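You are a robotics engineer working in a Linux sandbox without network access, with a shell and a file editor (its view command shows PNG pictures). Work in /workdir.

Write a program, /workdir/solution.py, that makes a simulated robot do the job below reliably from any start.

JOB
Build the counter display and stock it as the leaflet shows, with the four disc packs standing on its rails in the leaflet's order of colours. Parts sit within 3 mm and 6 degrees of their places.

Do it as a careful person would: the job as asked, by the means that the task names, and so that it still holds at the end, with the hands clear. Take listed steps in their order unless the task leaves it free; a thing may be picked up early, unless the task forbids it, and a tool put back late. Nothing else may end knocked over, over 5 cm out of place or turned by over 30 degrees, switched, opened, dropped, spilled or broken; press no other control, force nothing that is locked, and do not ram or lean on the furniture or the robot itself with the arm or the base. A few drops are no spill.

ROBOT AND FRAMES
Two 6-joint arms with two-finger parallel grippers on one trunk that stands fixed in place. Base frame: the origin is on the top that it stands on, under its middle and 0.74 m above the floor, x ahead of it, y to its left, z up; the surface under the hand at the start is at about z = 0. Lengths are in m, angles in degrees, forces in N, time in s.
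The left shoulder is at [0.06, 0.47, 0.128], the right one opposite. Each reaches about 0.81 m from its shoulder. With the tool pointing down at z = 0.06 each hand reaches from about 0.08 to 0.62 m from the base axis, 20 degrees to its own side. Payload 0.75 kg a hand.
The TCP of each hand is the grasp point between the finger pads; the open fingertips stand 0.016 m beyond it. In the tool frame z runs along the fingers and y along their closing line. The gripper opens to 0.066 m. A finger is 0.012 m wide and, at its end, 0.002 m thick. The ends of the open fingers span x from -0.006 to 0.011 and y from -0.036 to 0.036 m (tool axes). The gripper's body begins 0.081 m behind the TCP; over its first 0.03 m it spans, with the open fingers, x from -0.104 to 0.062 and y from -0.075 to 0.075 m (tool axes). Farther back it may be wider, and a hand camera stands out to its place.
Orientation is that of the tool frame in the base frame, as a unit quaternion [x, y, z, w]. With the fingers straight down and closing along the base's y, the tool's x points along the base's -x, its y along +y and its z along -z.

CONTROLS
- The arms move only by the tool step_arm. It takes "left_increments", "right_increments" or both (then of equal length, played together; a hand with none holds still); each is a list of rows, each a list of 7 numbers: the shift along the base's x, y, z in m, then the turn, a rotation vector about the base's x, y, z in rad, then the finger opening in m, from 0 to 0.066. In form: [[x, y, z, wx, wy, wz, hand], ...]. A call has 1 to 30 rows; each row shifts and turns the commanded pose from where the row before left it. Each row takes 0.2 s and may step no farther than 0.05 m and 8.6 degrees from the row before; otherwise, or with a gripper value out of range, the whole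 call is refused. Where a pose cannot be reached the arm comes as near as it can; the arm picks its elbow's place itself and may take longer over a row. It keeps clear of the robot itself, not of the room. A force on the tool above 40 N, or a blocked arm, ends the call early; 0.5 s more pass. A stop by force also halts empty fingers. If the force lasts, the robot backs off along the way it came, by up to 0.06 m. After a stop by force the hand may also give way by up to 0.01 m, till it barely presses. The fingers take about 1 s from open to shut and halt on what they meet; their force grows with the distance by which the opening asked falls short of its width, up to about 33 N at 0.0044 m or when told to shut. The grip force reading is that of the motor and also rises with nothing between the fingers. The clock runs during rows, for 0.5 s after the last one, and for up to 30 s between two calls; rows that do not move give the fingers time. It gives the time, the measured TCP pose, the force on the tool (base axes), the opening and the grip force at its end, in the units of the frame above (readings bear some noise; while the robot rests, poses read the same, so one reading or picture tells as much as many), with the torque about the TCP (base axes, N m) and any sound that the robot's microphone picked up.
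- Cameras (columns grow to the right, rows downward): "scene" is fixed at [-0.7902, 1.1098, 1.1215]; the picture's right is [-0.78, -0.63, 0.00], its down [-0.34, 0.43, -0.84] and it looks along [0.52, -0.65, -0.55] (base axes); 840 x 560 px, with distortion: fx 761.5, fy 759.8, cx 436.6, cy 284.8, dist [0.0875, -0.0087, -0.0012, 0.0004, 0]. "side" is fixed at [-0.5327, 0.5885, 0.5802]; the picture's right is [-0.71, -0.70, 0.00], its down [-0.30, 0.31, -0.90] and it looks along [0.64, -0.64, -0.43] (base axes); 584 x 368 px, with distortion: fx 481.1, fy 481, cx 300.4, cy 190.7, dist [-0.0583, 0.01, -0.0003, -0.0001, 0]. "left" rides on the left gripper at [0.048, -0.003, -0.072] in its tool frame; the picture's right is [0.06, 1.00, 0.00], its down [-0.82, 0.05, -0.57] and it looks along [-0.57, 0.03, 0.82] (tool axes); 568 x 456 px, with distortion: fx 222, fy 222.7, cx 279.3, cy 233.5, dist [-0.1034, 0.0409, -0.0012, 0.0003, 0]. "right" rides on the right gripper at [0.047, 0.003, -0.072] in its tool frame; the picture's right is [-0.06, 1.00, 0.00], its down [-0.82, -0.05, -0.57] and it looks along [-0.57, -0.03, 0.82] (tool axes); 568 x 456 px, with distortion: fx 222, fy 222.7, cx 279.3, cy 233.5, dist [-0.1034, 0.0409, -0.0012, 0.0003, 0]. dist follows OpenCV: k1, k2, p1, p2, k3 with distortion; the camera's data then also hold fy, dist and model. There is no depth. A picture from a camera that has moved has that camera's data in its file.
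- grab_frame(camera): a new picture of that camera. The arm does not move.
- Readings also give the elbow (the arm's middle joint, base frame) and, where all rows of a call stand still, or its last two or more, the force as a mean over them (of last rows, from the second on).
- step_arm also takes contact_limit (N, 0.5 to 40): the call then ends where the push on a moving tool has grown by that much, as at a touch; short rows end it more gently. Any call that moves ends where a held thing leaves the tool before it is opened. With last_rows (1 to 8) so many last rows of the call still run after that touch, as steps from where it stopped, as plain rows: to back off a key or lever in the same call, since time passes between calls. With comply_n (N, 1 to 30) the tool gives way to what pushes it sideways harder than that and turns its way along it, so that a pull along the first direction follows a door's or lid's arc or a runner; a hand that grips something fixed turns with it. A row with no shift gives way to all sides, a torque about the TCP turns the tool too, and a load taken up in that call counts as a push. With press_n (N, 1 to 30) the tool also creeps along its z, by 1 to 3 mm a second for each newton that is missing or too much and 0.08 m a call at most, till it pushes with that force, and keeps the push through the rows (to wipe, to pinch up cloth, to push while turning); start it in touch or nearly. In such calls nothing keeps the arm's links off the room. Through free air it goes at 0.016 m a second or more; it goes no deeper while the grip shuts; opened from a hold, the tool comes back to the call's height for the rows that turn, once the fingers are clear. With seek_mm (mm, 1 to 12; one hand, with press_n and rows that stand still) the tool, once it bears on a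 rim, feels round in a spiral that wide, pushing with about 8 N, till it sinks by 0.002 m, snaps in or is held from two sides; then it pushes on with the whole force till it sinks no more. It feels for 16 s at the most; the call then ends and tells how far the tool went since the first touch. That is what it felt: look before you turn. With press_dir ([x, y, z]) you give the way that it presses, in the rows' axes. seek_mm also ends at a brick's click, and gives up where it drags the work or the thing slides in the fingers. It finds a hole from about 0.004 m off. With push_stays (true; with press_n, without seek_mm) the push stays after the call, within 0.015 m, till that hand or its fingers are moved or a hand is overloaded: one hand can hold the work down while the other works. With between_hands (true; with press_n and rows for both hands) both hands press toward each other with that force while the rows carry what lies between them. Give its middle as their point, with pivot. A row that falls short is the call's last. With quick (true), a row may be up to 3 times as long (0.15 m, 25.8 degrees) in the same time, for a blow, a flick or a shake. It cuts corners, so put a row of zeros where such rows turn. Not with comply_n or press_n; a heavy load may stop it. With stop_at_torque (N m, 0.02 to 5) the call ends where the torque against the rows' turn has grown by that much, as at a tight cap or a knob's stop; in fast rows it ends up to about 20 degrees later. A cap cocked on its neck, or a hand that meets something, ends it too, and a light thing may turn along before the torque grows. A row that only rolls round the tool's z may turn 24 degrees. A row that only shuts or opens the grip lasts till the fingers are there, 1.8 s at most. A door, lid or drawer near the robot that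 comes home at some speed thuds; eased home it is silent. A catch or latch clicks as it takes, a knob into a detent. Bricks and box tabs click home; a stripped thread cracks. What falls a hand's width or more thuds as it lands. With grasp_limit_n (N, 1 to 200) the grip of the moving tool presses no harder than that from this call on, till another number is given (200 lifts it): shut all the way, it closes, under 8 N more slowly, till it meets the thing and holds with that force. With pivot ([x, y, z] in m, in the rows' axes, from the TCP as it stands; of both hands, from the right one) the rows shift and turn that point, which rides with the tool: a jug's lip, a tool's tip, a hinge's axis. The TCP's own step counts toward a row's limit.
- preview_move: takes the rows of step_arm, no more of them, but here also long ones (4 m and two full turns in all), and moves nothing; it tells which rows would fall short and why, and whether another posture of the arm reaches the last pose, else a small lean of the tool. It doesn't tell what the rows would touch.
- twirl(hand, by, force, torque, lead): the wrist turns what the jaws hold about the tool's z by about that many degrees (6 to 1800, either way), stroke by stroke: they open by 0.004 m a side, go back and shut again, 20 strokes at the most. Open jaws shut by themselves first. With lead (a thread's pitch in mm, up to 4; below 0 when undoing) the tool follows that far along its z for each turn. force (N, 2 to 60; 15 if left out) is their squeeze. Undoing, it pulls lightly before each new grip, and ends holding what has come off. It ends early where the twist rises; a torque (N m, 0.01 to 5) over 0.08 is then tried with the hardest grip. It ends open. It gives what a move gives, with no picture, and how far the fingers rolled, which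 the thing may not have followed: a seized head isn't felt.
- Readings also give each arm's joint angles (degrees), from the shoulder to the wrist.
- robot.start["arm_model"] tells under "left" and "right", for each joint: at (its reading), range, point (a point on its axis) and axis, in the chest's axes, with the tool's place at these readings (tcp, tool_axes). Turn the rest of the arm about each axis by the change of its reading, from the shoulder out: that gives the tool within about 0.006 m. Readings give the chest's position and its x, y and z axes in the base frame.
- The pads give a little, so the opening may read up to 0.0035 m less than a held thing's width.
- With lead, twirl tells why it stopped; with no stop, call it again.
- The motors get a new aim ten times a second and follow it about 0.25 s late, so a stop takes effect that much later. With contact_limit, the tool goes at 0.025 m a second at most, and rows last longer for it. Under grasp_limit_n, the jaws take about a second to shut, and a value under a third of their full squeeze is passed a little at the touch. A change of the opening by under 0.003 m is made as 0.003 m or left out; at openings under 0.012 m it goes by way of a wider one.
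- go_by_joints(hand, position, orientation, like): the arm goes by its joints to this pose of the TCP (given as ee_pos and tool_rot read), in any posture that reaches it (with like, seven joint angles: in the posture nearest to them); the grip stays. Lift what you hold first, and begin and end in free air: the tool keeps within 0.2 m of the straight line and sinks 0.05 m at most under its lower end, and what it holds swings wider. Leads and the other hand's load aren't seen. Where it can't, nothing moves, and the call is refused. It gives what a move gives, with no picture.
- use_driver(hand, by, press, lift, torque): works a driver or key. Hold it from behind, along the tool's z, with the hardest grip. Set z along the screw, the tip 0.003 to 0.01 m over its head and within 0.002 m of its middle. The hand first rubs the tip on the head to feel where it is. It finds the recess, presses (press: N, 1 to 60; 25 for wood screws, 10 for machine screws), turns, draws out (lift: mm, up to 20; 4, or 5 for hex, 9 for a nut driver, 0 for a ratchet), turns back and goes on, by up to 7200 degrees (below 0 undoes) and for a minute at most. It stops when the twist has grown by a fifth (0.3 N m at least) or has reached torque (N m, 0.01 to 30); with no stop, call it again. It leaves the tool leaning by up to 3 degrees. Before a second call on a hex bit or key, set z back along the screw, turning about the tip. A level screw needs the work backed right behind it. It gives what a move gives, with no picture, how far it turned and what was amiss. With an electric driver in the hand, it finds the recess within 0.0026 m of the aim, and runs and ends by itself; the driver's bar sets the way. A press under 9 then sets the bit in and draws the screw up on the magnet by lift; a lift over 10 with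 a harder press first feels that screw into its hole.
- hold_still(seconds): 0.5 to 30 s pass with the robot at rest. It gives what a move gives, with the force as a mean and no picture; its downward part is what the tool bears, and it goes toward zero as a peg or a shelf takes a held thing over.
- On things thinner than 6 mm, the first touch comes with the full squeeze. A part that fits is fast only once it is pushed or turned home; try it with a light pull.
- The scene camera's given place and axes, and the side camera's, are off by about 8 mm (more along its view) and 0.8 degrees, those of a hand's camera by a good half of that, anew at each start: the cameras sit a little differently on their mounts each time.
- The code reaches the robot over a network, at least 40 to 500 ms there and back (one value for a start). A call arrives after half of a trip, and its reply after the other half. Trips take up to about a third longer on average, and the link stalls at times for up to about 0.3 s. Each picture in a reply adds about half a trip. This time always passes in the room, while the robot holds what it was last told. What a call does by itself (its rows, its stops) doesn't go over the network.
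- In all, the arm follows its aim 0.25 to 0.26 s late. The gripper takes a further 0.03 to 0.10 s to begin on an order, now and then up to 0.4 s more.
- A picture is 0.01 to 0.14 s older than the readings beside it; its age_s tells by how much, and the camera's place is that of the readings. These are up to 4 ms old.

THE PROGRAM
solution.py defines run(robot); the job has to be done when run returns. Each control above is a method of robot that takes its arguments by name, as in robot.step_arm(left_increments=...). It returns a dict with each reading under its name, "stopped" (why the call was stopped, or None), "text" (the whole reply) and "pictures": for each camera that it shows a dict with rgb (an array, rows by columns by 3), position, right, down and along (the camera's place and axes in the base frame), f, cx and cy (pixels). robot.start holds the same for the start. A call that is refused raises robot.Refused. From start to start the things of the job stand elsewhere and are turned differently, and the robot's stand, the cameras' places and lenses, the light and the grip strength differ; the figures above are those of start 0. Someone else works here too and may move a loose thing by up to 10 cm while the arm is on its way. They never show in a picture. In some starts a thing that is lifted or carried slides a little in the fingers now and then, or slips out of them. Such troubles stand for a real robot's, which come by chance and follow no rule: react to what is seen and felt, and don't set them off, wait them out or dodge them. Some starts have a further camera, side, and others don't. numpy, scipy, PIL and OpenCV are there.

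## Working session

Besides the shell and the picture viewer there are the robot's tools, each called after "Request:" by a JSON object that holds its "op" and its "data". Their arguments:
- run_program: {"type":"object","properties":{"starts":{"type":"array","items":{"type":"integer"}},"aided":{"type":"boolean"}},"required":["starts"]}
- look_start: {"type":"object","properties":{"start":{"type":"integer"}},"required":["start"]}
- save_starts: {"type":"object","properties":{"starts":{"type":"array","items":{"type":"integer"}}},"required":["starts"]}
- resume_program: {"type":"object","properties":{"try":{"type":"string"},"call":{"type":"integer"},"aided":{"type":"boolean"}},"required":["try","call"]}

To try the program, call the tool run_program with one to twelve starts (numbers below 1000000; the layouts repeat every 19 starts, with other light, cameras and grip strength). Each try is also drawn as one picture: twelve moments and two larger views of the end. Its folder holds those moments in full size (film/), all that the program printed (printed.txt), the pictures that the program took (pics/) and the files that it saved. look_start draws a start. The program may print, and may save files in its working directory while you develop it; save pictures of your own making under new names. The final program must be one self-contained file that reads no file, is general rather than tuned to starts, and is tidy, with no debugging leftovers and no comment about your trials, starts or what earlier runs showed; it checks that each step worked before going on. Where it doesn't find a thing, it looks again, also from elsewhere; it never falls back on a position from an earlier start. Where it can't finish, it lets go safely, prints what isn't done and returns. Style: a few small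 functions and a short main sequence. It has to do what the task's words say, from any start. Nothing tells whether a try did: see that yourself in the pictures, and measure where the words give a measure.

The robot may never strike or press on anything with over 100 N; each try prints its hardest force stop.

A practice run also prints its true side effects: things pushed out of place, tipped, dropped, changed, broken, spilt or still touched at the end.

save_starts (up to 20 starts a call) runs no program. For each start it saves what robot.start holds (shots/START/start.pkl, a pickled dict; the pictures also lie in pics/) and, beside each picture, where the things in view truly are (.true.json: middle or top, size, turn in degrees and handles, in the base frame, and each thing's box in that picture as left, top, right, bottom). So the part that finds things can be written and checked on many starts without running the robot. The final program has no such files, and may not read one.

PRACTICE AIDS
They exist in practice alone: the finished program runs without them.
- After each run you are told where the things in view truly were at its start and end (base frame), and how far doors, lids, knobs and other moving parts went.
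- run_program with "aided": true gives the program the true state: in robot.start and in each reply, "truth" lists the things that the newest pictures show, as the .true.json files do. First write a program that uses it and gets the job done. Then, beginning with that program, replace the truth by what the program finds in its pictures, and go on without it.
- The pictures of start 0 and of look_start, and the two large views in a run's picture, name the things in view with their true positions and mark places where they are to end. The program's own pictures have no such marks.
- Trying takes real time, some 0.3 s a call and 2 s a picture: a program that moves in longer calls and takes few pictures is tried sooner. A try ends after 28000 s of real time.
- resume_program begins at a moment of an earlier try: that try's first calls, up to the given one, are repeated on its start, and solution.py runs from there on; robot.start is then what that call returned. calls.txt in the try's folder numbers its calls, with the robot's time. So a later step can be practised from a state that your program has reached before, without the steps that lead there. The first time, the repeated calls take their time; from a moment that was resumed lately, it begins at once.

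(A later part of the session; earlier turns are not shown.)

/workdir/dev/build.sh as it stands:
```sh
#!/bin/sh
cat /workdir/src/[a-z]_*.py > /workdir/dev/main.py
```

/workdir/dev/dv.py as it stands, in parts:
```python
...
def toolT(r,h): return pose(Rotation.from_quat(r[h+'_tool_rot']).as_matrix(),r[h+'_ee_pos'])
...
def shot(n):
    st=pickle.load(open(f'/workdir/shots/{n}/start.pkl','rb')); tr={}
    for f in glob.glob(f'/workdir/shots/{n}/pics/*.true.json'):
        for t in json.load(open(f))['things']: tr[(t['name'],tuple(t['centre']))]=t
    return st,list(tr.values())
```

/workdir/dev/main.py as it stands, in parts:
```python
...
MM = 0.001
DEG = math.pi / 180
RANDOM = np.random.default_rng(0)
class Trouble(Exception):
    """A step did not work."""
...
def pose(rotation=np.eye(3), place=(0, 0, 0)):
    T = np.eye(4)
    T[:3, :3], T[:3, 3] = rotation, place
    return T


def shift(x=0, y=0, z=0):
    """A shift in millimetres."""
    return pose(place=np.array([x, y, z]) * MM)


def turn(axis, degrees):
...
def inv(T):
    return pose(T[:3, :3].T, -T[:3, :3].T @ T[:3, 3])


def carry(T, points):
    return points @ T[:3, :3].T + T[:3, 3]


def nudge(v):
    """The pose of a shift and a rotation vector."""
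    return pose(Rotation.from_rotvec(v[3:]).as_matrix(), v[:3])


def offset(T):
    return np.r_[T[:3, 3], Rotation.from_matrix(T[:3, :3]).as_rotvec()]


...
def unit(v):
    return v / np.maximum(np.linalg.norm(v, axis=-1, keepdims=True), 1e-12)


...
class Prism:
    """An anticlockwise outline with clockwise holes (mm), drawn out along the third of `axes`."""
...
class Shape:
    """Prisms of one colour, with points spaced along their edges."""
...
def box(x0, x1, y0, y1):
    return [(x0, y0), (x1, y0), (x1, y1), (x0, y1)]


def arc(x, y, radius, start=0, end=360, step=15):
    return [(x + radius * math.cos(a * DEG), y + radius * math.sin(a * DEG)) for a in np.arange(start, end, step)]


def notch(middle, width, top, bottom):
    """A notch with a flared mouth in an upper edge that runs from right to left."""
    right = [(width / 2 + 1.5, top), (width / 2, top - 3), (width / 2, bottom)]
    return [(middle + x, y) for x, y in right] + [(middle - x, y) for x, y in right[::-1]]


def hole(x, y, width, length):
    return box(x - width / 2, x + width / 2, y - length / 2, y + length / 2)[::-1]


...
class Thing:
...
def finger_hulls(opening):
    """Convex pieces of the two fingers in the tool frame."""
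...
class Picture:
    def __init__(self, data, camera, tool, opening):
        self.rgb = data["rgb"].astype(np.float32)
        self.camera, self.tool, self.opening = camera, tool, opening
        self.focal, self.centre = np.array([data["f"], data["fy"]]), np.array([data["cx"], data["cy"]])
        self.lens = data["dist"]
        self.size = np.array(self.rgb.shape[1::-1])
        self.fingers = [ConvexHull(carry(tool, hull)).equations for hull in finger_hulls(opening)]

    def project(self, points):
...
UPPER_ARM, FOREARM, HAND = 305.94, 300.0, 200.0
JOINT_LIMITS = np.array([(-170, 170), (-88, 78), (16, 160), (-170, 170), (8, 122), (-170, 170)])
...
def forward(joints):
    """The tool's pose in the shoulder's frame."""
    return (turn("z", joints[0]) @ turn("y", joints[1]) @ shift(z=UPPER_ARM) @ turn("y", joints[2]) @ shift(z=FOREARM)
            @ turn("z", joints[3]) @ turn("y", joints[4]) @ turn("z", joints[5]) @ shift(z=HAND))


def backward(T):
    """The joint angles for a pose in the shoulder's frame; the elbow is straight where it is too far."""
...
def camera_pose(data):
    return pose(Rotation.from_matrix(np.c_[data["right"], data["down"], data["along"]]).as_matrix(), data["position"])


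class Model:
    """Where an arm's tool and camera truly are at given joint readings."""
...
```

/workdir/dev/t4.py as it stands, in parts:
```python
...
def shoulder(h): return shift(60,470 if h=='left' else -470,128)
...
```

View /workdir/v/a.png

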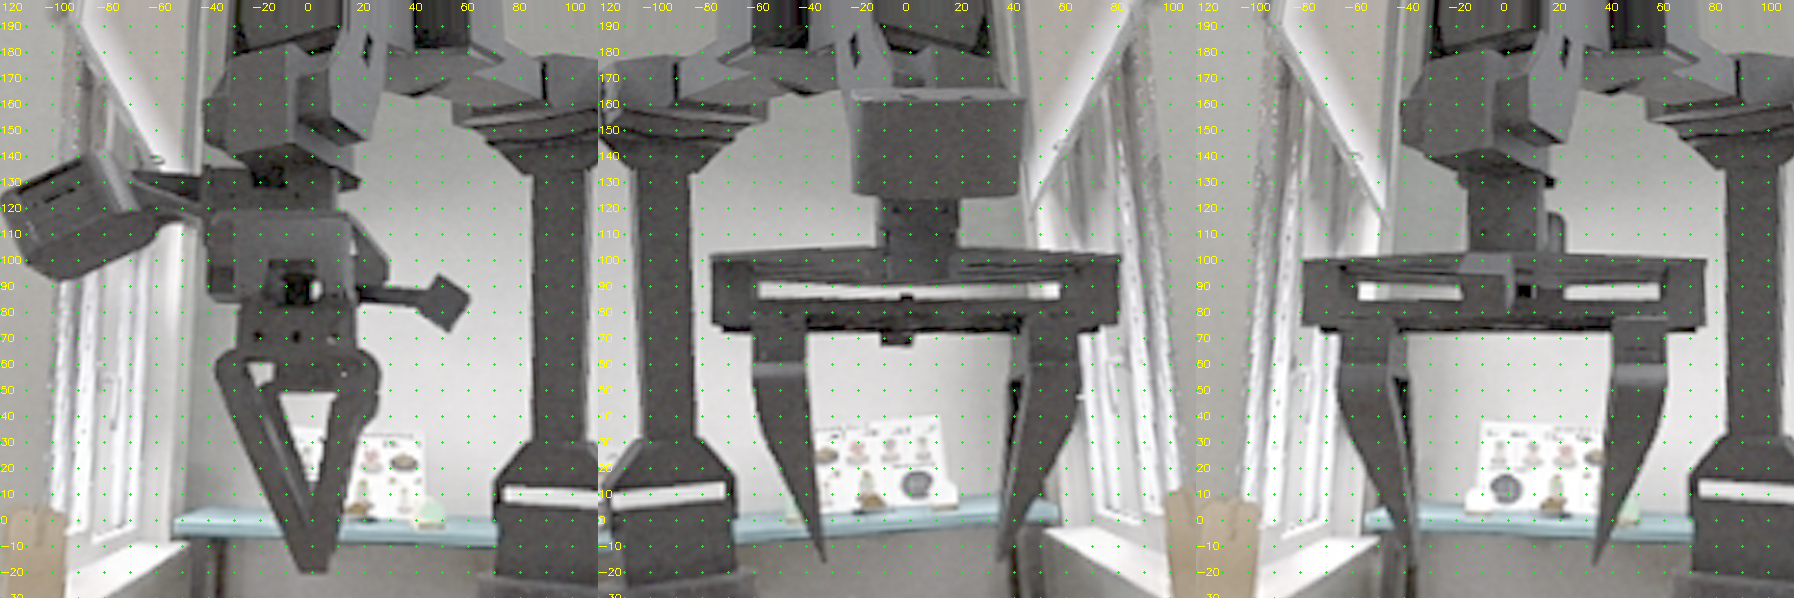

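View /workdir/v/m.png

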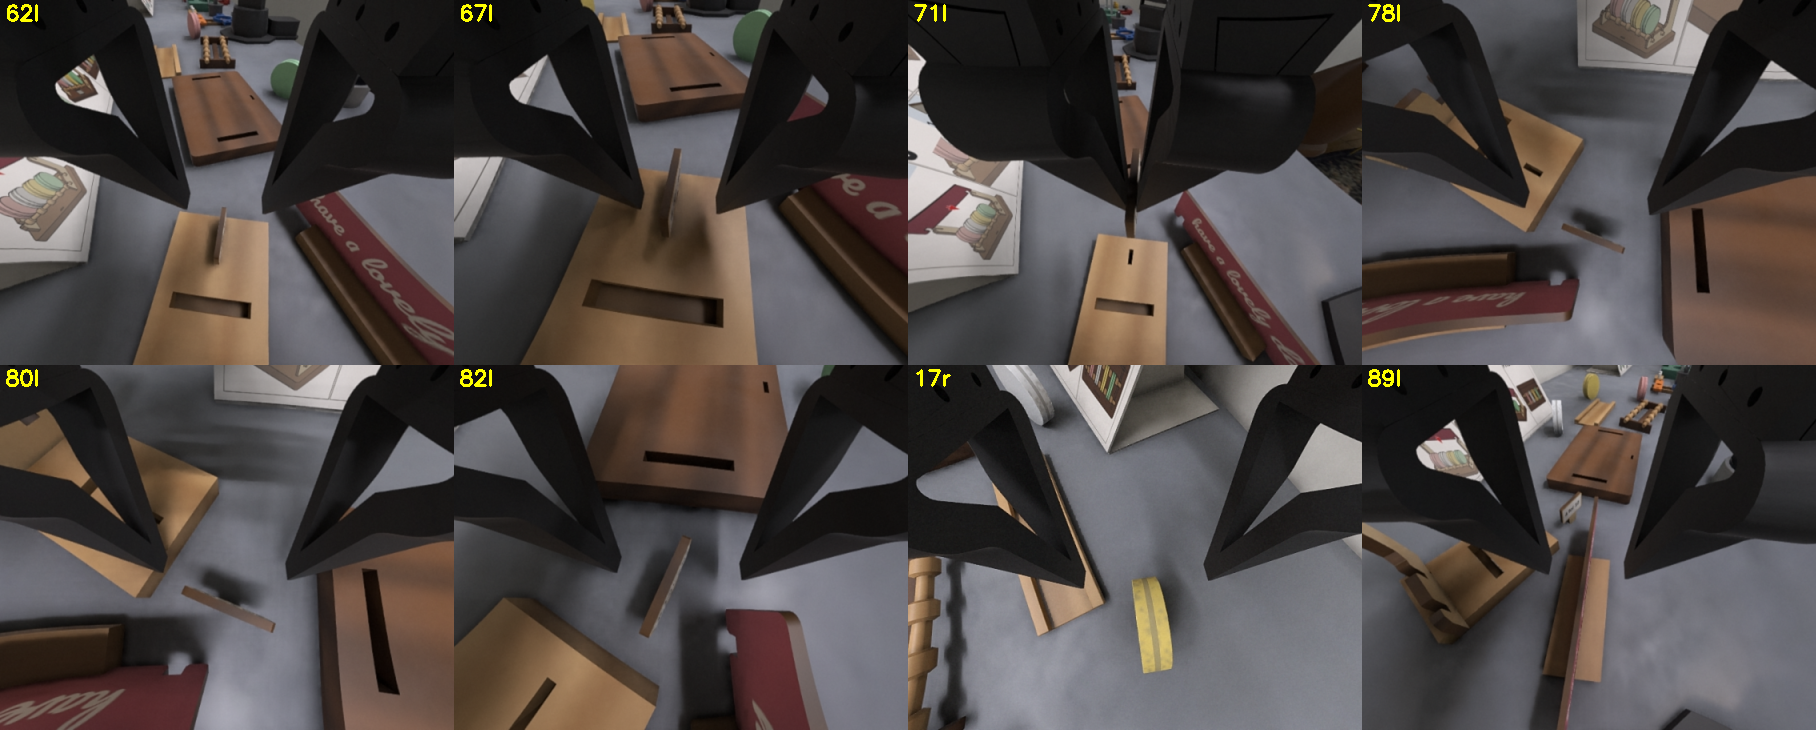

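```bash
cd /workdir
cat > src/e_arm.py <<'EOF'

PLAY = np.array([0.35, 0.75, 0.35, 0.2, 0.2, 0.5])


class Arm:
    def __init__(self, robot, name, y):
        self.robot, self.name = robot, name
        self.shoulder = shift(60, y, 128)
        self.read(robot.start)
        self.aim, self.lag = self.joints, np.zeros(6)
        self.asked = self.opening
        self.mount = inv(self.shoulder @ forward(self.joints)) @ camera_pose(robot.start["pictures"][name])
        self.model = Model(self.shoulder, self.mount)

    def read(self, reply):
        reading = pose(Rotation.from_quat(reply[self.name + "_tool_rot"]).as_matrix(), reply[self.name + "_ee_pos"])
        self.joints = backward(inv(self.shoulder) @ reading)
        self.opening = reply[self.name + "_opening"]
        self.reply = reply

    @property
    def tool(self):
        return self.model.tool(self.joints)

    def look(self):
        data = self.robot.grab_frame(camera=self.name)["pictures"][self.name]
        self.joints = backward(inv(self.shoulder) @ camera_pose(data) @ inv(self.mount))
        return Picture(data, self.tool @ self.model.mount, self.tool, self.opening)

    def drive(self, aims, speed=1.0, rest=2):
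        """Runs the joints' aims through these values, in rows that are short enough."""
        rows, last = [], forward(self.aim)
        for aim in [*aims, *[aims[-1]] * rest]:
            count = np.abs((aim - self.aim) / [4, 4, 5, 7, 7, 7]).max()
            count = max(count, np.linalg.norm(offset(inv(last) @ forward(aim))[3:]) / (6 * DEG)) / speed
            for joints in np.linspace(self.aim, aim, int(count) + 2)[1:]:
                T = forward(joints)
                rows.append([*(T[:3, 3] - last[:3, 3]), *offset(T @ inv(last))[3:], self.asked])
                last = T
            self.aim = aim
        for i in range(0, len(rows), 30):
            reply = self.robot.step_arm(**{self.name + "_increments": np.array(rows[i:i + 30]).tolist()})
            self.read(reply)
            if reply["stopped"] or "out of reach" in reply["text"]:
                self.aim = self.joints + self.lag
                raise Trouble(f"the {self.name} arm was stopped: {reply['stopped']}")

EOF
dev/build.sh
cat > dev/rec.py <<'EOF'
import json,pickle,os,time
class Rec:
    """Logs calls and pictures."""
    def __init__(s,robot):
        s.r=robot; s.start=robot.start; s.Refused=robot.Refused; s.n=0; s.log=open('log.jsonl','w'); s.last=robot.start; s.note={}
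        os.makedirs('my',exist_ok=True); pickle.dump(robot.start,open('start.pkl','wb'))
    def __getattr__(s,name):
        def f(**k):
            r=getattr(s.r,name)(**k); s.n+=1
            if 'left_ee_pos' in r: s.last=r
            d={a:b for a,b in r.items() if a not in('pictures','arm_model')}; d.update(n=s.n,call=name,args=k,**s.note)
            s.log.write(json.dumps(d,default=lambda o:o.tolist())+'\n'); s.log.flush()
            if name=='step_arm':
                ex=[l for l in r['text'].split('\n') if l.split(':')[0] not in s.start and 'joints allow' not in l and 'mean force' not in l]
                if r['stopped'] or ex: print('  !',s.n,r['stopped'],ex)
            return r
        return f
EOF
cat > solution.py <<'EOF'
import sys; sys.path.insert(0,'/workdir/dev')
from main import *
from rec import Rec
import xlib,pickle
np.set_printoptions(suppress=True,linewidth=200,precision=2)
def run(robot):
    robot=Rec(robot); L=Arm(robot,'left',470); R=Arm(robot,'right',-470); rng=np.random.default_rng(0)
    R.drive([R.model.joints(xlib.tool([0.25,-0.3,0.25],0))])
    T=xlib.tool([0.25,0.1,0.2],0)
    r=robot.go_by_joints(hand='left',position=T[:3,3].tolist(),orientation=Rotation.from_matrix(T[:3,:3]).as_quat().tolist())
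    print(r['text'][-300:]); L.read(r); L.aim=L.model.joints(T); print('after gbj',L.aim-L.joints)
    L.drive([L.aim],rest=5); print('rest',L.aim-L.joints)
    log=[]
    def wig(q,amps=(1.5,-1.3,1.1,-0.9,0.7,-0.5)):
        return [q+PLAY*a for a in amps for _ in (0,1)]+[q]
    for k in range(18):
        meth=k%3
        if meth==0: G=xlib.tool([rng.uniform(.2,.33),rng.uniform(0,.1),0.13],rng.uniform(-120,30),rng.uniform(-25,25))
        q=L.model.joints(G); L.drive([q+rng.normal(size=6)*[4,2,2,4,4,4]*[1,1,1,1,1,1]-[0,4,0,0,0,0]],rest=0); L.drive([q]); es=[]
        for it in range(6):
            err=q-L.joints; es.append((L.tool-G)[:3,3]*1000); log.append((k,it,q,L.aim,L.joints))
            if meth==0: L.drive([L.aim+0.8*err])
            elif meth==1: L.drive(wig(L.aim+(0 if it==0 else 0.9)*err),rest=1)
            else: L.drive(wig(L.aim+(0 if it==0 else 0.9)*err,(2,-1.7,1.45,-1.2,1,-.8,.6,-.4)),rest=1)
        es.append((L.tool-G)[:3,3]*1000); lag=L.aim-L.joints; A=L.tool
        L.drive([L.model.joints(shift(z=-10)@A)+lag+PLAY*[0,1,0,0,0,0]*(meth>0)],speed=0.3)
        print(meth,np.linalg.norm(es,axis=1),'down',(L.tool-A)[:3,3]*1000,'lag',lag)
    # stiffness
    L.asked=0.0
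    for yaw,pitch in ((-90,0),(-90,35),(0,35)):
        P=[0.13,0.13,0.0]
        L.drive([L.model.joints(xlib.tool([0.15,0.13,0.15],yaw,pitch))])
        for z in (0.04,0.02,0.01,0,-.01,-.02,-.03,-.02,-.01,0,0.01,0.02,0.04):
            L.drive([L.model.joints(xlib.tool([0.15,0.13,z],yaw,pitch))],rest=6,speed=.5)
            F=np.r_[L.reply['left_mean force'],L.reply['left_moment']]
            J=np.array([offset(forward(L.joints+e*1e-3)@inv(forward(L.joints))) for e in np.eye(6)])/(1e-3*DEG); p=forward(L.joints)[:3,3]
            tau=J@np.r_[F[:3],F[3:]+np.cross(p,F[:3])]
            print(z,(L.tool[:3,3]*1000).round(1),F[:3],'d',L.aim-L.joints,'tau',tau)
        L.drive([L.model.joints(xlib.tool([0.15,0.13,0.15],yaw,pitch))])
    pickle.dump(log,open('log.pkl','wb'))
EOF
python3 -c "
import sys; sys.path.insert(0,'dev')
from dv import *
for n in range(0,38,2):
    s=shot(n)[0]; print(n,s['left_ee_pos'],s['right_ee_pos'],s['left_opening'])
"
```

```text
0 [0.3478, 0.0533, 0.2137] [0.3082, -0.1724, 0.2568] 0.066
2 [0.3249, 0.1377, 0.2144] [0.3301, -0.1222, 0.2141] 0.0661
4 [0.2778, 0.2207, 0.3247] [0.284, -0.0405, 0.2371] 0.0659
6 [0.338, 0.1007, 0.2512] [0.3637, -0.2038, 0.2156] 0.066
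8 [0.3346, 0.111, 0.2137] [0.3564, -0.2178, 0.2152] 0.066
10 [0.3276, 0.1314, 0.2137] [0.3221, -0.1439, 0.2669] 0.0659
12 [0.3241, 0.1415, 0.256] [0.3193, -0.1496, 0.2154] 0.0661
14 [0.3475, 0.0592, 0.2138] [0.3083, -0.1716, 0.2486] 0.0661
16 [0.3456, 0.0695, 0.2129] [0.3137, -0.1625, 0.2712] 0.0659
18 [0.3452, 0.0704, 0.235] [0.3424, -0.2393, 0.25] 0.0659
20 [0.3256, 0.1375, 0.2455] [0.3716, -0.1893, 0.2153] 0.066
22 [0.371, 0.191, 0.2143] [0.3408, -0.0861, 0.2414] 0.066
24 [0.3267, 0.1344, 0.2146] [0.3534, -0.2213, 0.2165] 0.066
26 [0.3225, 0.1441, 0.2146] [0.2617, -0.1218, 0.2755] 0.066
28 [0.3322, 0.1181, 0.2144] [0.3084, -0.1731, 0.2805] 0.066
30 [0.337, 0.1029, 0.2145] [0.3269, -0.1309, 0.2147] 0.066
32 [0.3378, 0.1012, 0.2134] [0.322, -0.1438, 0.2533] 0.066
34 [0.3372, 0.1056, 0.257] [0.3455, -0.235, 0.248] 0.066
36 [0.3455, 0.068, 0.2132] [0.3615, -0.2083, 0.2147] 0.066
```

Request:
{"op": "run_program", "data": {"starts": [4]}}

```text
start 4: the program crashed; ended at 448 s after 170 calls; force stops 1, the hardest at 48 N; side effects: none; picture: runs/010_start4/film.png
truly, at the start (base frame, m): display base middle [0.35, 0.019, 0.011], turned -101.0 degrees; display side middle [0.394, 0.35, 0.069], turned -88.0 degrees; display side middle [0.396, 0.295, 0.069], turned -88.0 degrees; price tag middle [0.393, 0.243, 0.025], turned -88.0 degrees; header sign middle [0.247, 0.332, 0.035], turned -125.0 degrees; beaded rail middle [0.162, -0.224, 0.019], turned -91.0 degrees; beaded rail middle [0.214, -0.225, 0.019], turned -91.0 degrees; disc pack middle [0.46, -0.367, 0.035], turned 92.0 degrees; disc pack middle [0.187, 0.125, 0.035], turned 45.0 degrees; disc pack middle [0.283, -0.432, 0.035], turned -101.0 degrees; disc pack middle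 [0.214, 0.024, 0.035], turned -24.0 degrees; rail rest middle [0.187, -0.225, 0.011], turned -91.0 degrees; leaflet middle [0.559, -0.019, 0.133], turned -89.0 degrees; pack rest middle [0.37, -0.245, 0.007], turned -90.0 degrees; sign rest middle [0.247, 0.332, 0.008], turned -125.0 degrees; parts rack middle [0.391, 0.294, 0.01], turned -88.0 degrees
truly, at the end (base frame, m): display base middle [0.35, 0.019, 0.011], turned -101.0 degrees; display side middle [0.394, 0.35, 0.069], turned -88.0 degrees; display side middle [0.396, 0.295, 0.069], turned -88.0 degrees; price tag middle [0.393, 0.243, 0.025], turned -88.0 degrees; header sign middle [0.247, 0.332, 0.035], turned -125.0 degrees; beaded rail middle [0.162, -0.224, 0.019], turned -91.0 degrees; beaded rail middle [0.214, -0.225, 0.019], turned -91.0 degrees; disc pack middle [0.46, -0.367, 0.035], turned 92.0 degrees; disc pack middle [0.208, 0.102, 0.035], turned 24.0 degrees; disc pack middle [0.283, -0.432, 0.035], turned -101.0 degrees; disc pack middle [0.214, 0.024, 0.035], turned -24.0 degrees; sign rest middle [0.247, 0.332, 0.008], turned -125.0 degrees; rail rest middle [0.187, -0.225, 0.011], turned -91.0 degrees; pack rest middle [0.37, -0.245, 0.007], turned -90.0 degrees; parts rack middle [0.391, 0.294, 0.01], turned -88.0 degrees; leaflet middle [0.559, -0.019, 0.133], turned -89.0 degrees
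 0.14]
0 [8.77 4.63 3.82 3.24 1.   2.87 2.71] down [-0.   0.  -5.8] lag [-0.08 -1.38 -0.17  0.06  0.11  0.03]
1 [7.61 9.34 2.19 1.79 1.3  1.02 1.17] down [ 0.7 -0.7 -7.6] lag [-0.04 -1.19 -0.4   0.09  0.11 -0.12]
2 [3.33 9.93 0.71 1.49 0.85 1.45 0.65] down [ 1.2 -2.6 -8.5] lag [-0.09 -1.01 -0.73 -0.05 -0.15  0.11]
0 [7.78 6.43 5.81 3.92 0.73 2.15 2.28] down [ 2.1 -2.7 -2. ] lag [-0.24 -1.47 -0.61 -0.09 -0.3  -0.14]
1 [10.26 12.07  1.4   1.22  0.85  0.79  1.  ] down [ 1.5 -1.4 -8.1] lag [ 0.06 -0.9  -0.73 -0.29  0.15  0.07]
2 [ 6.43 10.84  1.82  0.77  1.47  0.98  0.71] down [ 1.4 -1.5 -8.3] lag [-0.03 -1.06 -0.54 -0.23 -0.    0.21]
0 [11.81  8.48  6.54  2.27  1.85  1.15  1.43] down [ 0.3 -2.2 -7.3] lag [ 0.06 -2.04 -0.6  -0.11 -0.25  0.48]
1 [10.51 13.59  0.88  3.1   0.96  1.64  1.9 ] down [ 1.1 -2.9 -8.4] lag [ 0.   -0.86 -1.04  0.13 -0.07  0.36]
2 [ 7.06 13.69  4.02  3.71  3.02  1.85  2.61] down [ 1.1 -1.7 -8.6] lag [-0.03 -1.4  -0.12  0.24 -0.45  0.08]
0.04 [150.9 130.4  38.5] [ 0.18 -0.96  2.46] d [-0.07 -0.49  0.35 -0.2  -0.49  0.7 ] tau [ 0.08 -0.91 -0.91 -0.09 -0.14 -0.11]
0.02 [151.  129.8  18.1] [ 0.84 -1.07  2.48] d [-0.06 -0.63  0.49 -0.21 -0.49  0.72] tau [ 0.24 -0.95 -0.99  0.04 -0.18 -0.05]
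0.01 [150.7 130.2  16. ] [-1.34  4.83 21.77] d [-0.11  0.55  0.66 -0.03 -1.62  0.56] tau [ 0.06 -6.8  -2.73 -0.09  1.33 -0.08]
  ! 170 stopped in row 3 (left hand): the force on the tool passed its limit at 48 N (the readings are from after the stop); the commanded pose is now the measured one ['stops so far: 1, the hardest at 48 N', 'stopped in row 3 (left hand): the force on the tool passed its limit at 48 N (the readings are from after the stop); the commanded pose is now the measured one']
Traceback (most recent call last):
  File "solution.py", line 34, in run
    L.drive([L.model.joints(xlib.tool([0.15,0.13,z],yaw,pitch))],rest=6,speed=.5)
    ~~~~~~~^^^^^^^^^^^^^^^^^^^^^^^^^^^^^^^^^^^^^^^^^^^^^^^^^^^^^^^^^^^^^^^^^^^^^^
  File "/workdir/dev/main.py", line 397, in drive
    raise Trouble(f"the {self.name} arm was stopped: {reply['stopped']}")
main.Trouble: the left arm was stopped: stopped in row 3 (left hand): the force on the tool passed its limit at 48 N (the readings are from after the stop); the commanded pose is now the measured one
```

```bash
cd /workdir; head -24 runs/010_start4/printed.txt
```

```text
e: [2.8, 4.3, 2.8]
right_moment: [-0.07, 0.02, -0.03]
right_opening: 0.0659
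right_grip_force: 0.1
right_joint angles: [41.8, -19.5, 0.0, 104.6, 0.4, 94.7, 41.6]
right_elbow: [0.027, -0.4989, 0.431]
chest position: [-0.0001, -0.0, 0.128]
chest axes: [[1.0, 0.0, 0.0], [0.0, 1.0, 0.0], [0.0, 0.0, 1.0]]
after gbj [-0.13 -0.36  0.02 -0.11 -0.38 -0.35]
rest [-0.17 -0.54  0.08 -0.07 -0.41 -0.4 ]
0 [9.34 4.9  2.11 2.59 4.57 1.64 1.18] down [-0.   0.2 -9.9] lag [ 0.06 -2.19  0.21  0.13 -0.13 -0.04]
1 [ 5.83 12.82  2.56  2.4   1.9   0.87  1.56] down [ 0.5 -1.2 -7.8] lag [-0.09 -1.59 -0.49  0.2   0.14 -0.01]
2 [ 9.05 14.86  1.36  0.71  1.35  2.    1.14] down [ 0.9 -1.7 -8.9] lag [-0.03 -1.24 -0.6   0.05  0.09  0.04]
0 [4.97 5.06 5.07 2.95 1.92 1.91 0.92] down [ 1.  -1.1 -5.2] lag [-0.09 -1.93 -0.34  0.19 -0.38  0.25]
1 [ 8.78 11.95  1.28  1.85  1.89  1.63  1.11] down [ 0.7 -1.  -9.7] lag [-0.12 -1.   -0.54  0.1  -0.03 -0.1 ]
2 [ 3.87 10.31  2.03  1.17  1.49  0.7   0.74] down [ 1.5 -2.5 -7.8] lag [-0.09 -1.09 -0.56  0.03 -0.17 -0.08]
0 [7.44 4.96 2.22 1.83 1.73 2.44 1.24] down [ 0.2 -0.8 -4. ] lag [-0.13 -1.57 -0.34  0.22 -0.11  0.16]
1 [ 7.76 10.6   1.64  0.84  1.42  2.62  1.09] down [-0.1 -1.7 -9.4] lag [-0.   -0.77 -0.57 -0.09  0.02  0.21]
2 [10.49  9.33  1.43  1.96  0.69  1.28  1.71] down [ 1.5 -2.  -8.8] lag [ 0.09 -0.78 -0.59 -0.03 -0.35  0.14]
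0 [8.77 4.63 3.82 3.24 1.   2.87 2.71] down [-0.   0.  -5.8] lag [-0.08 -1.38 -0.17  0.06  0.11  0.03]
1 [7.61 9.34 2.19 1.79 1.3  1.02 1.17] down [ 0.7 -0.7 -7.6] lag [-0.04 -1.19 -0.4   0.09  0.11 -0.12]
2 [3.33 9.93 0.71 1.49 0.85 1.45 0.65] down [ 1.2 -2.6 -8.5] lag [-0.09 -1.01 -0.73 -0.05 -0.15  0.11]
0 [7.78 6.43 5.81 3.92 0.73 2.15 2.28] down [ 2.1 -2.7 -2. ] lag [-0.24 -1.47 -0.61 -0.09 -0.3  -0.14]
1 [10.26 12.07  1.4   1.22  0.85  0.79  1.  ] down [ 1.5 -1.4 -8.1] lag [ 0.06 -0.9  -0.73 -0.29  0.15  0.07]
```

```bash
cd /workdir
cat > solution.py <<'EOF'
import sys; sys.path.insert(0,'/workdir/dev')
from main import *
from rec import Rec
import xlib,pickle
def view(target,d,yaw,pitch=0,roll=0):
    T=xlib.tool([0,0,0],yaw,pitch,roll); T[:3,3]=np.array(target)-T[:3,:3]@(np.array([0.048,0,-0.072])+d*np.array([-0.35,0,0.94])); return T
def run(robot):
    robot=Rec(robot); L=Arm(robot,'left',470); R=Arm(robot,'right',-470); out=[]
    park=lambda a,sg: a.drive([a.model.joints(xlib.tool([0.2,0.42*sg,0.25],-20*sg,-10))])
    park(R,-1)
    for a,sg in ((L,1),(R,-1)):
        c=(0.29,0.01,0.02)
        V=[view(c,.33,-40*sg,-5),view(c,.27,-140*sg,5,-15*sg),view(c,.25,-110*sg,15,10*sg),view(c,.25,-80*sg,-15,0),view(c,.26,-50*sg,20,-10*sg),view(c,.25,-10*sg,-5,20*sg),view(c,.27,30*sg,-15,10*sg),
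           view((.5,0.0,.1),.3,-10*sg,20),view((.44,.3*sg,0),.33,0,5),view((.3,.36*sg,0),.33,70*sg,-5),view((.2,.26*sg,0),.33,0,-15),view((.14,.15*sg,0),.33,-110*sg,0),view((.36,.22*sg,0),.33,-70*sg,0)]
        for T in V:
            try: a.drive([a.model.joints(T)+[0,-1,0,0,0,0]],rest=3)
            except Trouble as e: print(e,len(out))
            data=robot.grab_frame(camera=a.name)['pictures'][a.name]; out.append(dict(data,camera=a.name,last={k:v for k,v in robot.last.items() if k not in('pictures','arm_model')}))
        park(a,sg)
    pickle.dump(out,open('survey.pkl','wb'))
EOF
cd dev; python3 -c "
from dv import *
import solution if False else None
" 2>/dev/null; python3 - <<'EOF'
import sys; sys.path[:0]=['/workdir','/workdir/dev']
from solution import *
np.set_printoptions(suppress=True,linewidth=200,precision=2)
sg=1;c=(0.29,0.01,0.02)
V=[view(c,.33,-40*sg,-5),view(c,.27,-140*sg,5,-15*sg),view(c,.25,-110*sg,15,10*sg),view(c,.25,-80*sg,-15,0),view(c,.26,-50*sg,20,-10*sg),view(c,.25,-10*sg,-5,20*sg),view(c,.27,30*sg,-15,10*sg),
           view((.5,0.0,.1),.3,-10*sg,20),view((.44,.3*sg,0),.33,0,5),view((.3,.36*sg,0),.33,70*sg,-5),view((.2,.26*sg,0),.33,0,-15),view((.14,.15*sg,0),.33,-110*sg,0),view((.36,.22*sg,0),.33,-70*sg,0),xlib.tool([0.2,0.42*sg,0.25],-20*sg,-10)]
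for T in V: print(T[:3,3],(T@shift(z=-200))[:3,3],backward(shift(-60,-470,-128)@T).round())
EOF
```

```text
[0.25 0.04 0.26] [0.27 0.03 0.46] [-65.  43.  25.  -2. 116. -26.]
[0.37 0.01 0.19] [ 0.41 -0.02  0.38] [-54.  67.   0.  -7. 128.  83.]
[0.29 0.09 0.16] [0.28 0.15 0.36] [-56.  17.  86.  -7.  61.  56.]
[0.29 0.01 0.19] [ 0.3  -0.04  0.38] [-65.  66.   0.   5. 128.  18.]
[0.25 0.1  0.16] [0.23 0.18 0.35] [-59.   9.  96.  -8.  54.  -4.]
[ 0.25 -0.04  0.18] [ 0.26 -0.11  0.36] [-71.  69.   0.   7. 131. -57.]
[ 0.31 -0.02  0.2 ] [ 0.37 -0.02  0.4 ] [-58.  65.   0. -17. 124. -95.]
[0.38 0.02 0.28] [0.31 0.03 0.47] [-60.  54.   5.  16. 108. -43.]
[0.35 0.3  0.23] [0.33 0.3  0.43] [-32.   4.  86.   3.  85. -32.]
[0.28 0.32 0.24] [0.29 0.33 0.44] [ -31.   -6.   94.   -5.   91. -101.]
[0.2  0.26 0.25] [0.25 0.26 0.44] [-48.  -3.  92. -11. 101. -49.]
[0.16 0.21 0.24] [0.16 0.21 0.44] [-68.  -4.  93.   0.  91.  42.]
[0.34 0.28 0.24] [0.34 0.28 0.44] [-34.   6.  82.   0.  91.  36.]
[0.2  0.42 0.25] [0.23 0.41 0.45] [-20. -22. 105.   0. 107.   0.]
```

```bash
cd /workdir/src; cat > b_parts.py <<'EOF'

def slab(axes, low, high, x0, x1, y0, y1, *holes):
    return Prism(axes, low, high, box(x0, x1, y0, y1), *holes)


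def mirrored(half):
    """A symmetrical outline from its right half, given from the bottom up."""
    return half + [(-x, y) for x, y in half[::-1]]


# Parts have x along the display's length, y toward its back and z up. The base and the rack have
# their origin on their top, and the sides and the tag have theirs where the tab begins.
BASE = Shape("walnut", Prism(
    "xyz", -22, 0,
    arc(112, 62, 8, 0, 91, 22.5) + arc(-112, 62, 8, 90, 181, 22.5)
    + arc(-112, -67, 8, 180, 271, 22.5) + arc(112, -67, 8, 270, 361, 22.5),
    hole(-97, 0, 9.6, 60.6), hole(97, 0, 9.6, 60.6), hole(0, -61.7, 16.6, 4.6)), step=3)
SIDE = Shape("beech", Prism(
    "yzx", -4.5, 4.5,
    [(-55, 0), (-30, 0), (-30, -12), (-28, -15), (28, -15), (30, -12), (30, 0), (65, 0), (65, 108), (61, 112)]
    + notch(50, 4.6, 112, 92) + [(39, 112), (35, 108), (35, 39), (28, 32)]
    + notch(14, 10.6, 32, 15) + notch(-34, 10.6, 32, 15) + [(-49, 32), (-55, 26)]))
RAIL = Shape("beech", Prism("yzx", -110, 110, arc(0, 0, 5, step=20)),
             *[Prism("yzx", 41.5 * i - 6.5, 41.5 * i + 6.5, arc(0, 0, 9, step=20)) for i in range(-2, 3)])
DISC = Shape(None, Prism("yzx", -10, 10, arc(0, 0, 35, step=7.5)))
SIGN = Shape("maroon", Prism("xzy", -2, 2, mirrored(
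    [(97 - x, 14 - z) for x, z in notch(0, 9.8, 14, 0)] + [(112.5, 0), (115, 2.5), (115, 57.5), (112.5, 60)])))
TAG = Shape("oak", Prism("xzy", -2, 2, mirrored([(6.5, -15), (8, -12), (8, 0), (22, 0), (22, 26)])), step=1)
RACK = Shape("beech", slab("xyz", -20, 0, -75, 75, -45, 45, hole(-55, 0, 10, 61), hole(0, 0, 10, 61),
                           hole(52, 0, 17, 5)), step=3)
SIGN_REST = Shape("beech", slab("xyz", 0, 16, -60, 60, -25, 25), step=3)
RAIL_REST = Shape("walnut", slab("xyz", 0, 5, -96, 96, -7, 7), *[
    Prism("yzx", x - 4, x + 4, mirrored([(45, 0), (45, 22), (32, 22), (32, 14), (20, 14), (20, 22)]))
    for x in (-100, 100)], step=3)
PACK_REST = Shape("beech", Prism("yzx", -105, 105, mirrored([(34, 0), (34, 13), (23, 13), (23, 4)])), step=4)
LEAFLET = Shape("paper", slab("xzy", 0, 2, -210, 210, 0, 297), step=6)
POLE = Shape(None, Prism("xyz", 0, 700, arc(0, 0, 55, step=30)), step=50)

EOF
cat > e_arm.py <<'EOF'

PLAY = np.array([0.35, 0.75, 0.45, 0.2, 0.2, 0.5])
STIFFNESS = np.array([43, 265, 227, 10.4, 45, 10.4]) * DEG
DOWN = turn("y", 180)
WIDE = 0.066


def grid(x, y, z, step):
    """Points on the surface of a box (mm)."""
    axes = [np.linspace(a, b, math.ceil((b - a) / step) + 1) for a, b in (x, y, z)]
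    points = np.array(list(itertools.product(*axes)))
    return points[((points == points.min(0)) | (points == points.max(0))).any(1)] * MM


FINGER = np.vstack([grid((x0, x1), (y0, y1), (z, z), 7 if z > -20 else 12) for z, x0, x1, y0, y1 in (
    (17, 0, 10, 0, 2), (10, -3, 11, 0.5, 5), (2, -6, 12, 1, 8), (-8, -10, 14, 2, 12), (-20, -16, 17, 3, 18),
    (-34, -22, 21, 5, 25), (-48, -30, 26, 6, 28), (-62, -30, 22, 7, 28))])
PALM = np.vstack([grid((-34, 16), (-76, 76), (-102, -74), 13), grid((28, 62), (-12, 12), (-96, -69), 12),
                  grid((-110, -45), (-26, 26), (-138, -88), 17), grid((-40, 28), (-30, 30), (-215, -120), 24)])


def hand_points(opening):
    finger = FINGER + [0, opening / 2, 0]
    return np.vstack([finger, finger * [1, -1, 1], PALM])


def clearance(points, things, most=0.03):
    """The least distance from the points to the table and to these things, up to `most`."""
    least = min(most, points[:, 2].min())
    for thing in things:
        local = carry(inv(thing.pose), points)
        near = local[np.maximum(thing.shape.low - local, local - thing.shape.high).max(1) < max(least, 0.002)]
        if len(near):
            least = min(least, thing.shape.distance(near).min())
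    return least


def margin(joints):
    return np.minimum(joints - JOINT_LIMITS[:, 0], JOINT_LIMITS[:, 1] - joints).min()


class Arm:
    def __init__(self, robot, name, y):
        self.robot, self.name = robot, name
        self.shoulder = shift(60, y, 128)
        self.read(robot.start)
        self.aim, self.sag, self.side = self.joints, np.array([0, -0.8, -0.3, 0, 0, 0]), np.zeros(6)
        self.asked = self.opening
        self.mount = inv(self.shoulder @ forward(self.joints)) @ camera_pose(robot.start["pictures"][name])
        self.model = Model(self.shoulder, self.mount)
        self.load, self.grip = None, None

    def read(self, reply):
        reading = pose(Rotation.from_quat(reply[self.name + "_tool_rot"]).as_matrix(), reply[self.name + "_ee_pos"])
        self.joints = backward(inv(self.shoulder) @ reading)
        self.opening = reply[self.name + "_opening"]
        self.reply = reply

    @property
    def tool(self):
        return self.model.tool(self.joints)

    def look(self):
        data = self.robot.grab_frame(camera=self.name)["pictures"][self.name]
        self.joints = backward(inv(self.shoulder) @ camera_pose(data) @ inv(self.mount))
        return Picture(data, self, self.joints, self.opening)

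    def body(self, joints, opening, load=None):
        """Points on the hand, the forearm and a load that is given as points in the tool frame."""
        tool = self.model.tool(joints)
        forearm = self.model.stand @ turn("z", joints[0]) @ turn("y", joints[1]) @ shift(z=UPPER_ARM) \
            @ turn("y", joints[2])
        points = hand_points(opening) if load is None else np.vstack([hand_points(opening), load])
        return np.vstack([carry(tool, points), carry(forearm, FOREARM_POINTS)])

    def drive(self, aims, speed=1.0, rest=2):
        """Runs the joints' aims through these values, in rows that are short enough."""
        rows, last = [], forward(self.aim)
        for aim in [*aims, *[aims[-1]] * rest]:
            count = np.abs((aim - self.aim) / [3.5, 3, 4, 7, 7, 7]).max()
            count = max(count, np.linalg.norm(offset(inv(last) @ forward(aim))[3:]) / (6 * DEG)) / speed
            for joints in np.linspace(self.aim, aim, int(count) + 2)[1:]:
                T = forward(joints)
                rows.append([*(T[:3, 3] - last[:3, 3]), *offset(T @ inv(last))[3:], self.asked])
                last = T
            self.aim = aim
        for i in range(0, len(rows), 30):
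            reply = self.robot.step_arm(**{self.name + "_increments": np.array(rows[i:i + 30]).tolist()})
            self.read(reply)
            if reply["stopped"] or "out of reach" in reply["text"]:
                self.aim, self.side = self.joints, np.zeros(6)
                raise Trouble(f"the {self.name} arm was stopped: {reply['stopped']}")

    def follow(self, path, speed=1.0, rest=2):
        """Leads the joints along a path, allowing for their sag and for the play that friction leaves."""
        aims, last = [], self.joints
        for joints in path:
            self.side = np.clip(self.side + (joints - last) / 0.15, -1, 1)
            aims.append(joints + self.sag + PLAY * self.side)
            last = joints
        self.drive(aims, speed, rest)

    def line(self, start, goal):
        """Joint angles along the straight line between two poses of the tool."""
        step = np.r_[goal[:3, 3] - start[:3, 3], offset(goal @ inv(start))[3:]]
        count = int(max(np.linalg.norm(step[:3]) / 0.006, np.linalg.norm(step[3:]) / (3 * DEG))) + 1
        return [self.model.joints(pose(place=start[:3, 3]) @ nudge(step * s) @ pose(start[:3, :3]))
                for s in np.arange(1, count + 1) / count]

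    def route(self, start, goal, things, opening, load=None):
        """The lowest of a few arched paths in joint space that keeps well clear of the things."""
        def gap(joints):
            return clearance(self.body(joints, opening, load), things)

        def raised(joints, height, tuck):
            T = self.model.tool(joints)
            T[:2, 3] -= tuck * unit(T[:2, 3] - self.shoulder[:2, 3])
            T[2, 3] = max(T[2, 3], height)
            return np.clip(self.model.joints(T), *(JOINT_LIMITS + [3, -3]).T)

        best, best_path, ends = -np.inf, None, (gap(start), gap(goal))
        for tuck, height in itertools.product((0, 0.06, 0.14), (0, 0.12, 0.16, 0.2, 0.25, 0.3)):
            path = [start, raised(start, height, 0), raised(start, height, tuck), raised(goal, height, tuck),
                    raised(goal, height, 0), goal]
            steps = np.vstack([np.linspace(a, b, int(np.abs((b - a) / [2, 2, 3, 6, 6, 8]).max()) + 2)[1:]
                               for a, b in zip(path, path[1:])])
            places = np.array([self.model.tool(joints)[:3, 3] for joints in (start, *steps)])
            wanted = np.minimum(*[end + 0.15 * np.linalg.norm(places[1:] - places[i], axis=1)
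                                  for i, end in zip((0, -1), ends)]).clip(None, 0.025)
            spare = 0
            for joints, want in zip(steps, wanted):
                spare = min(spare, gap(joints) - want)
                if spare < best:
                    break
            if spare > best:
                best, best_path = spare, path[1:]
            if best > -0.002:
                break
        if best < -0.015:
            raise Trouble(f"no clear way for the {self.name} arm")
        return best_path

    def travel(self, goal, things, speed=1.0):
        load = None if self.load is None else carry(inv(self.grip), self.load.shape.points[::4])
        self.follow(self.route(self.joints, goal, [t for t in things if t is not self.load],
                               max(self.opening, self.asked) if load is None else self.opening, load), speed, rest=3)


FOREARM_POINTS = grid((-30, 30), (-30, 30), (0, 320), 60)


def views(arm, target, things, distances, count=300):
    """Joint angles, drawn at random, at which the hand is clear of the things and its camera faces the target."""
    found = []
    for yaw, pitch, roll, distance in RANDOM.uniform((-180, -30, -20, distances[0]), (180, 40, 20, distances[1]), (count, 4)):
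        tool = turn("z", yaw) @ turn("y", -pitch) @ turn("x", roll) @ DOWN
        tool[:3, 3] = target - tool[:3, :3] @ (arm.mount[:3, 3] + distance * np.array([-0.35, 0, 0.94]))
        joints = arm.model.joints(tool)
        if margin(joints) > 8 and clearance(arm.body(joints, WIDE), things) > 0.025:
            found.append(joints)
    return found

EOF
python3 - <<'EOF'
s=open('c_vision.py').read()
s=s.replace('''    def __init__(self, data, camera, tool, opening):
        self.rgb = data["rgb"].astype(np.float32)
        self.camera, self.tool, self.opening = camera, tool, opening
''','''    def __init__(self, data, arm, joints, opening):
        self.rgb = data["rgb"].astype(np.float32)
        self.arm, self.joints, self.opening = arm, joints, opening
''').replace('''        self.fingers = [ConvexHull(carry(tool, hull)).equations for hull in finger_hulls(opening)]
''','''        self.place()

    def place(self):
        self.tool = self.arm.model.tool(self.joints)
        self.camera = self.tool @ self.arm.model.mount
        self.fingers = [ConvexHull(carry(self.tool, hull)).equations for hull in finger_hulls(self.opening)]
''')
open('c_vision.py','w').write(s)
EOF
../dev/build.sh; cd ..
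cat > solution.py <<'EOF'
import sys; sys.path.insert(0,'/workdir/dev')
from main import *
from rec import Rec
import pickle
def diverse(c,n):
    c=np.array(c); w=np.array([1,1,1,1,1,.5]); ch=[int(np.argmin(c[:,5]))]
    while len(ch)<n: ch.append(int(np.argmax(np.linalg.norm((c[:,None]-c[ch])*w,axis=2).min(1))))
    return sorted(c[ch],key=lambda q:q[5])
UN=[Thing('u',Shape(None,slab('xyz',0,120,-100,700,-700,700),slab('xyz',0,270,450,700,-700,700),step=200),np.eye(4)),Thing('pole',POLE,np.eye(4))]
def run(robot):
    robot=Rec(robot); L=Arm(robot,'left',470); R=Arm(robot,'right',-470); out=[]
    park=lambda a,sg: a.travel(np.array([-15.*sg,-22,105,0,97,0]),UN)
    park(R,-1)
    for a,sg in ((L,1),(R,-1)):
        V=diverse(views(a,np.array([.29,.01,.02]),UN,(.2,.33),1500),7)
        for t in ((.5,0,.1),(.46,.28*sg,0),(.3,.38*sg,0),(.15,.25*sg,0),(.14,0,0)):
            c=views(a,np.array(t),UN,(.27,.36),600); V+=diverse(c,2) if len(c)>1 else []
        for q in V:
            try: a.travel(q,UN)
            except Trouble as e: print(e,len(out))
            data=robot.grab_frame(camera=a.name)['pictures'][a.name]; out.append(dict(data,camera=a.name,last={k:v for k,v in robot.last.items() if k not in('pictures','arm_model')}))
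        park(a,sg)
    pickle.dump(out,open('survey.pkl','wb'))
EOF
cat > dev/fake.py <<'EOF'
from dv import *
class Fake:
    Refused=RuntimeError
    def __init__(s,n):
        s.start=shot(n)[0]; s.T={h:toolT(s.start,h) for h in('left','right')}; s.op={h:.066 for h in s.T}; s.rows=0
        s.M={h:inv(s.T[h])@camera_pose(s.start['pictures'][h]) for h in s.T}
    def step_arm(s,**k):
        for h in s.T:
            for r in k.get(h+'_increments',[]):
                assert np.linalg.norm(r[:3])<.05 and np.linalg.norm(r[3:6])<8.6*DEG,r
                s.T[h]=pose(Rotation.from_rotvec(r[3:6]).as_matrix()@s.T[h][:3,:3],s.T[h][:3,3]+r[:3]); s.op[h]=r[6]; s.rows+=1
        d={'stopped':None,'text':''}
        for h in s.T: d.update({h+'_ee_pos':s.T[h][:3,3].tolist(),h+'_tool_rot':Rotation.from_matrix(s.T[h][:3,:3]).as_quat().tolist(),h+'_opening':s.op[h]})
        return d
    def grab_frame(s,camera):
        C=s.T[camera]@s.M[camera]
        return {'text':'','pictures':{camera:dict(s.start['pictures'][camera],position=C[:3,3],right=C[:3,0],down=C[:3,1],along=C[:3,2])}}
EOF
mkdir -p /tmp/w; cd /tmp/w; python3 -c "
import sys; sys.path[:0]=['/workdir','/workdir/dev']
from fake import *; import solution
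t=time.time(); f=Fake(3); solution.run(f); print(f.rows,time.time()-t,len(pickle.load(open('survey.pkl','rb'))))
"
```

```text
  ! 1 None ['']
  ! 2 None ['']
  ! 4 None ['']
  ! 5 None ['']
  ! 7 None ['']
  ! 9 None ['']
  ! 11 None ['']
  ! 13 None ['']
  ! 15 None ['']
  ! 17 None ['']
  ! 18 None ['']
  ! 20 None ['']
  ! 22 None ['']
  ! 24 None ['']
  ! 25 None ['']
  ! 27 None ['']
  ! 28 None ['']
  ! 30 None ['']
  ! 31 None ['']
  ! 33 None ['']
  ! 34 None ['']
  ! 36 None ['']
  ! 37 None ['']
  ! 39 None ['']
  ! 40 None ['']
  ! 42 None ['']
  ! 43 None ['']
  ! 45 None ['']
  ! 46 None ['']
  ! 47 None ['']
  ! 48 None ['']
  ! 50 None ['']
  ! 52 None ['']
  ! 53 None ['']
  ! 55 None ['']
  ! 57 None ['']
  ! 59 None ['']
  ! 60 None ['']
  ! 62 None ['']
  ! 64 None ['']
  ! 65 None ['']
  ! 67 None ['']
  ! 68 None ['']
  ! 70 None ['']
  ! 71 None ['']
  ! 73 None ['']
  ! 74 None ['']
  ! 76 None ['']
  ! 77 None ['']
  ! 79 None ['']
  ! 80 None ['']
  ! 82 None ['']
  ! 83 None ['']
  ! 85 None ['']
  ! 86 None ['']
  ! 88 None ['']
  ! 89 None ['']
  ! 90 None ['']
  ! 92 None ['']
  ! 93 None ['']
  ! 95 None ['']
  ! 96 None ['']
1377 3.759284734725952 34
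```

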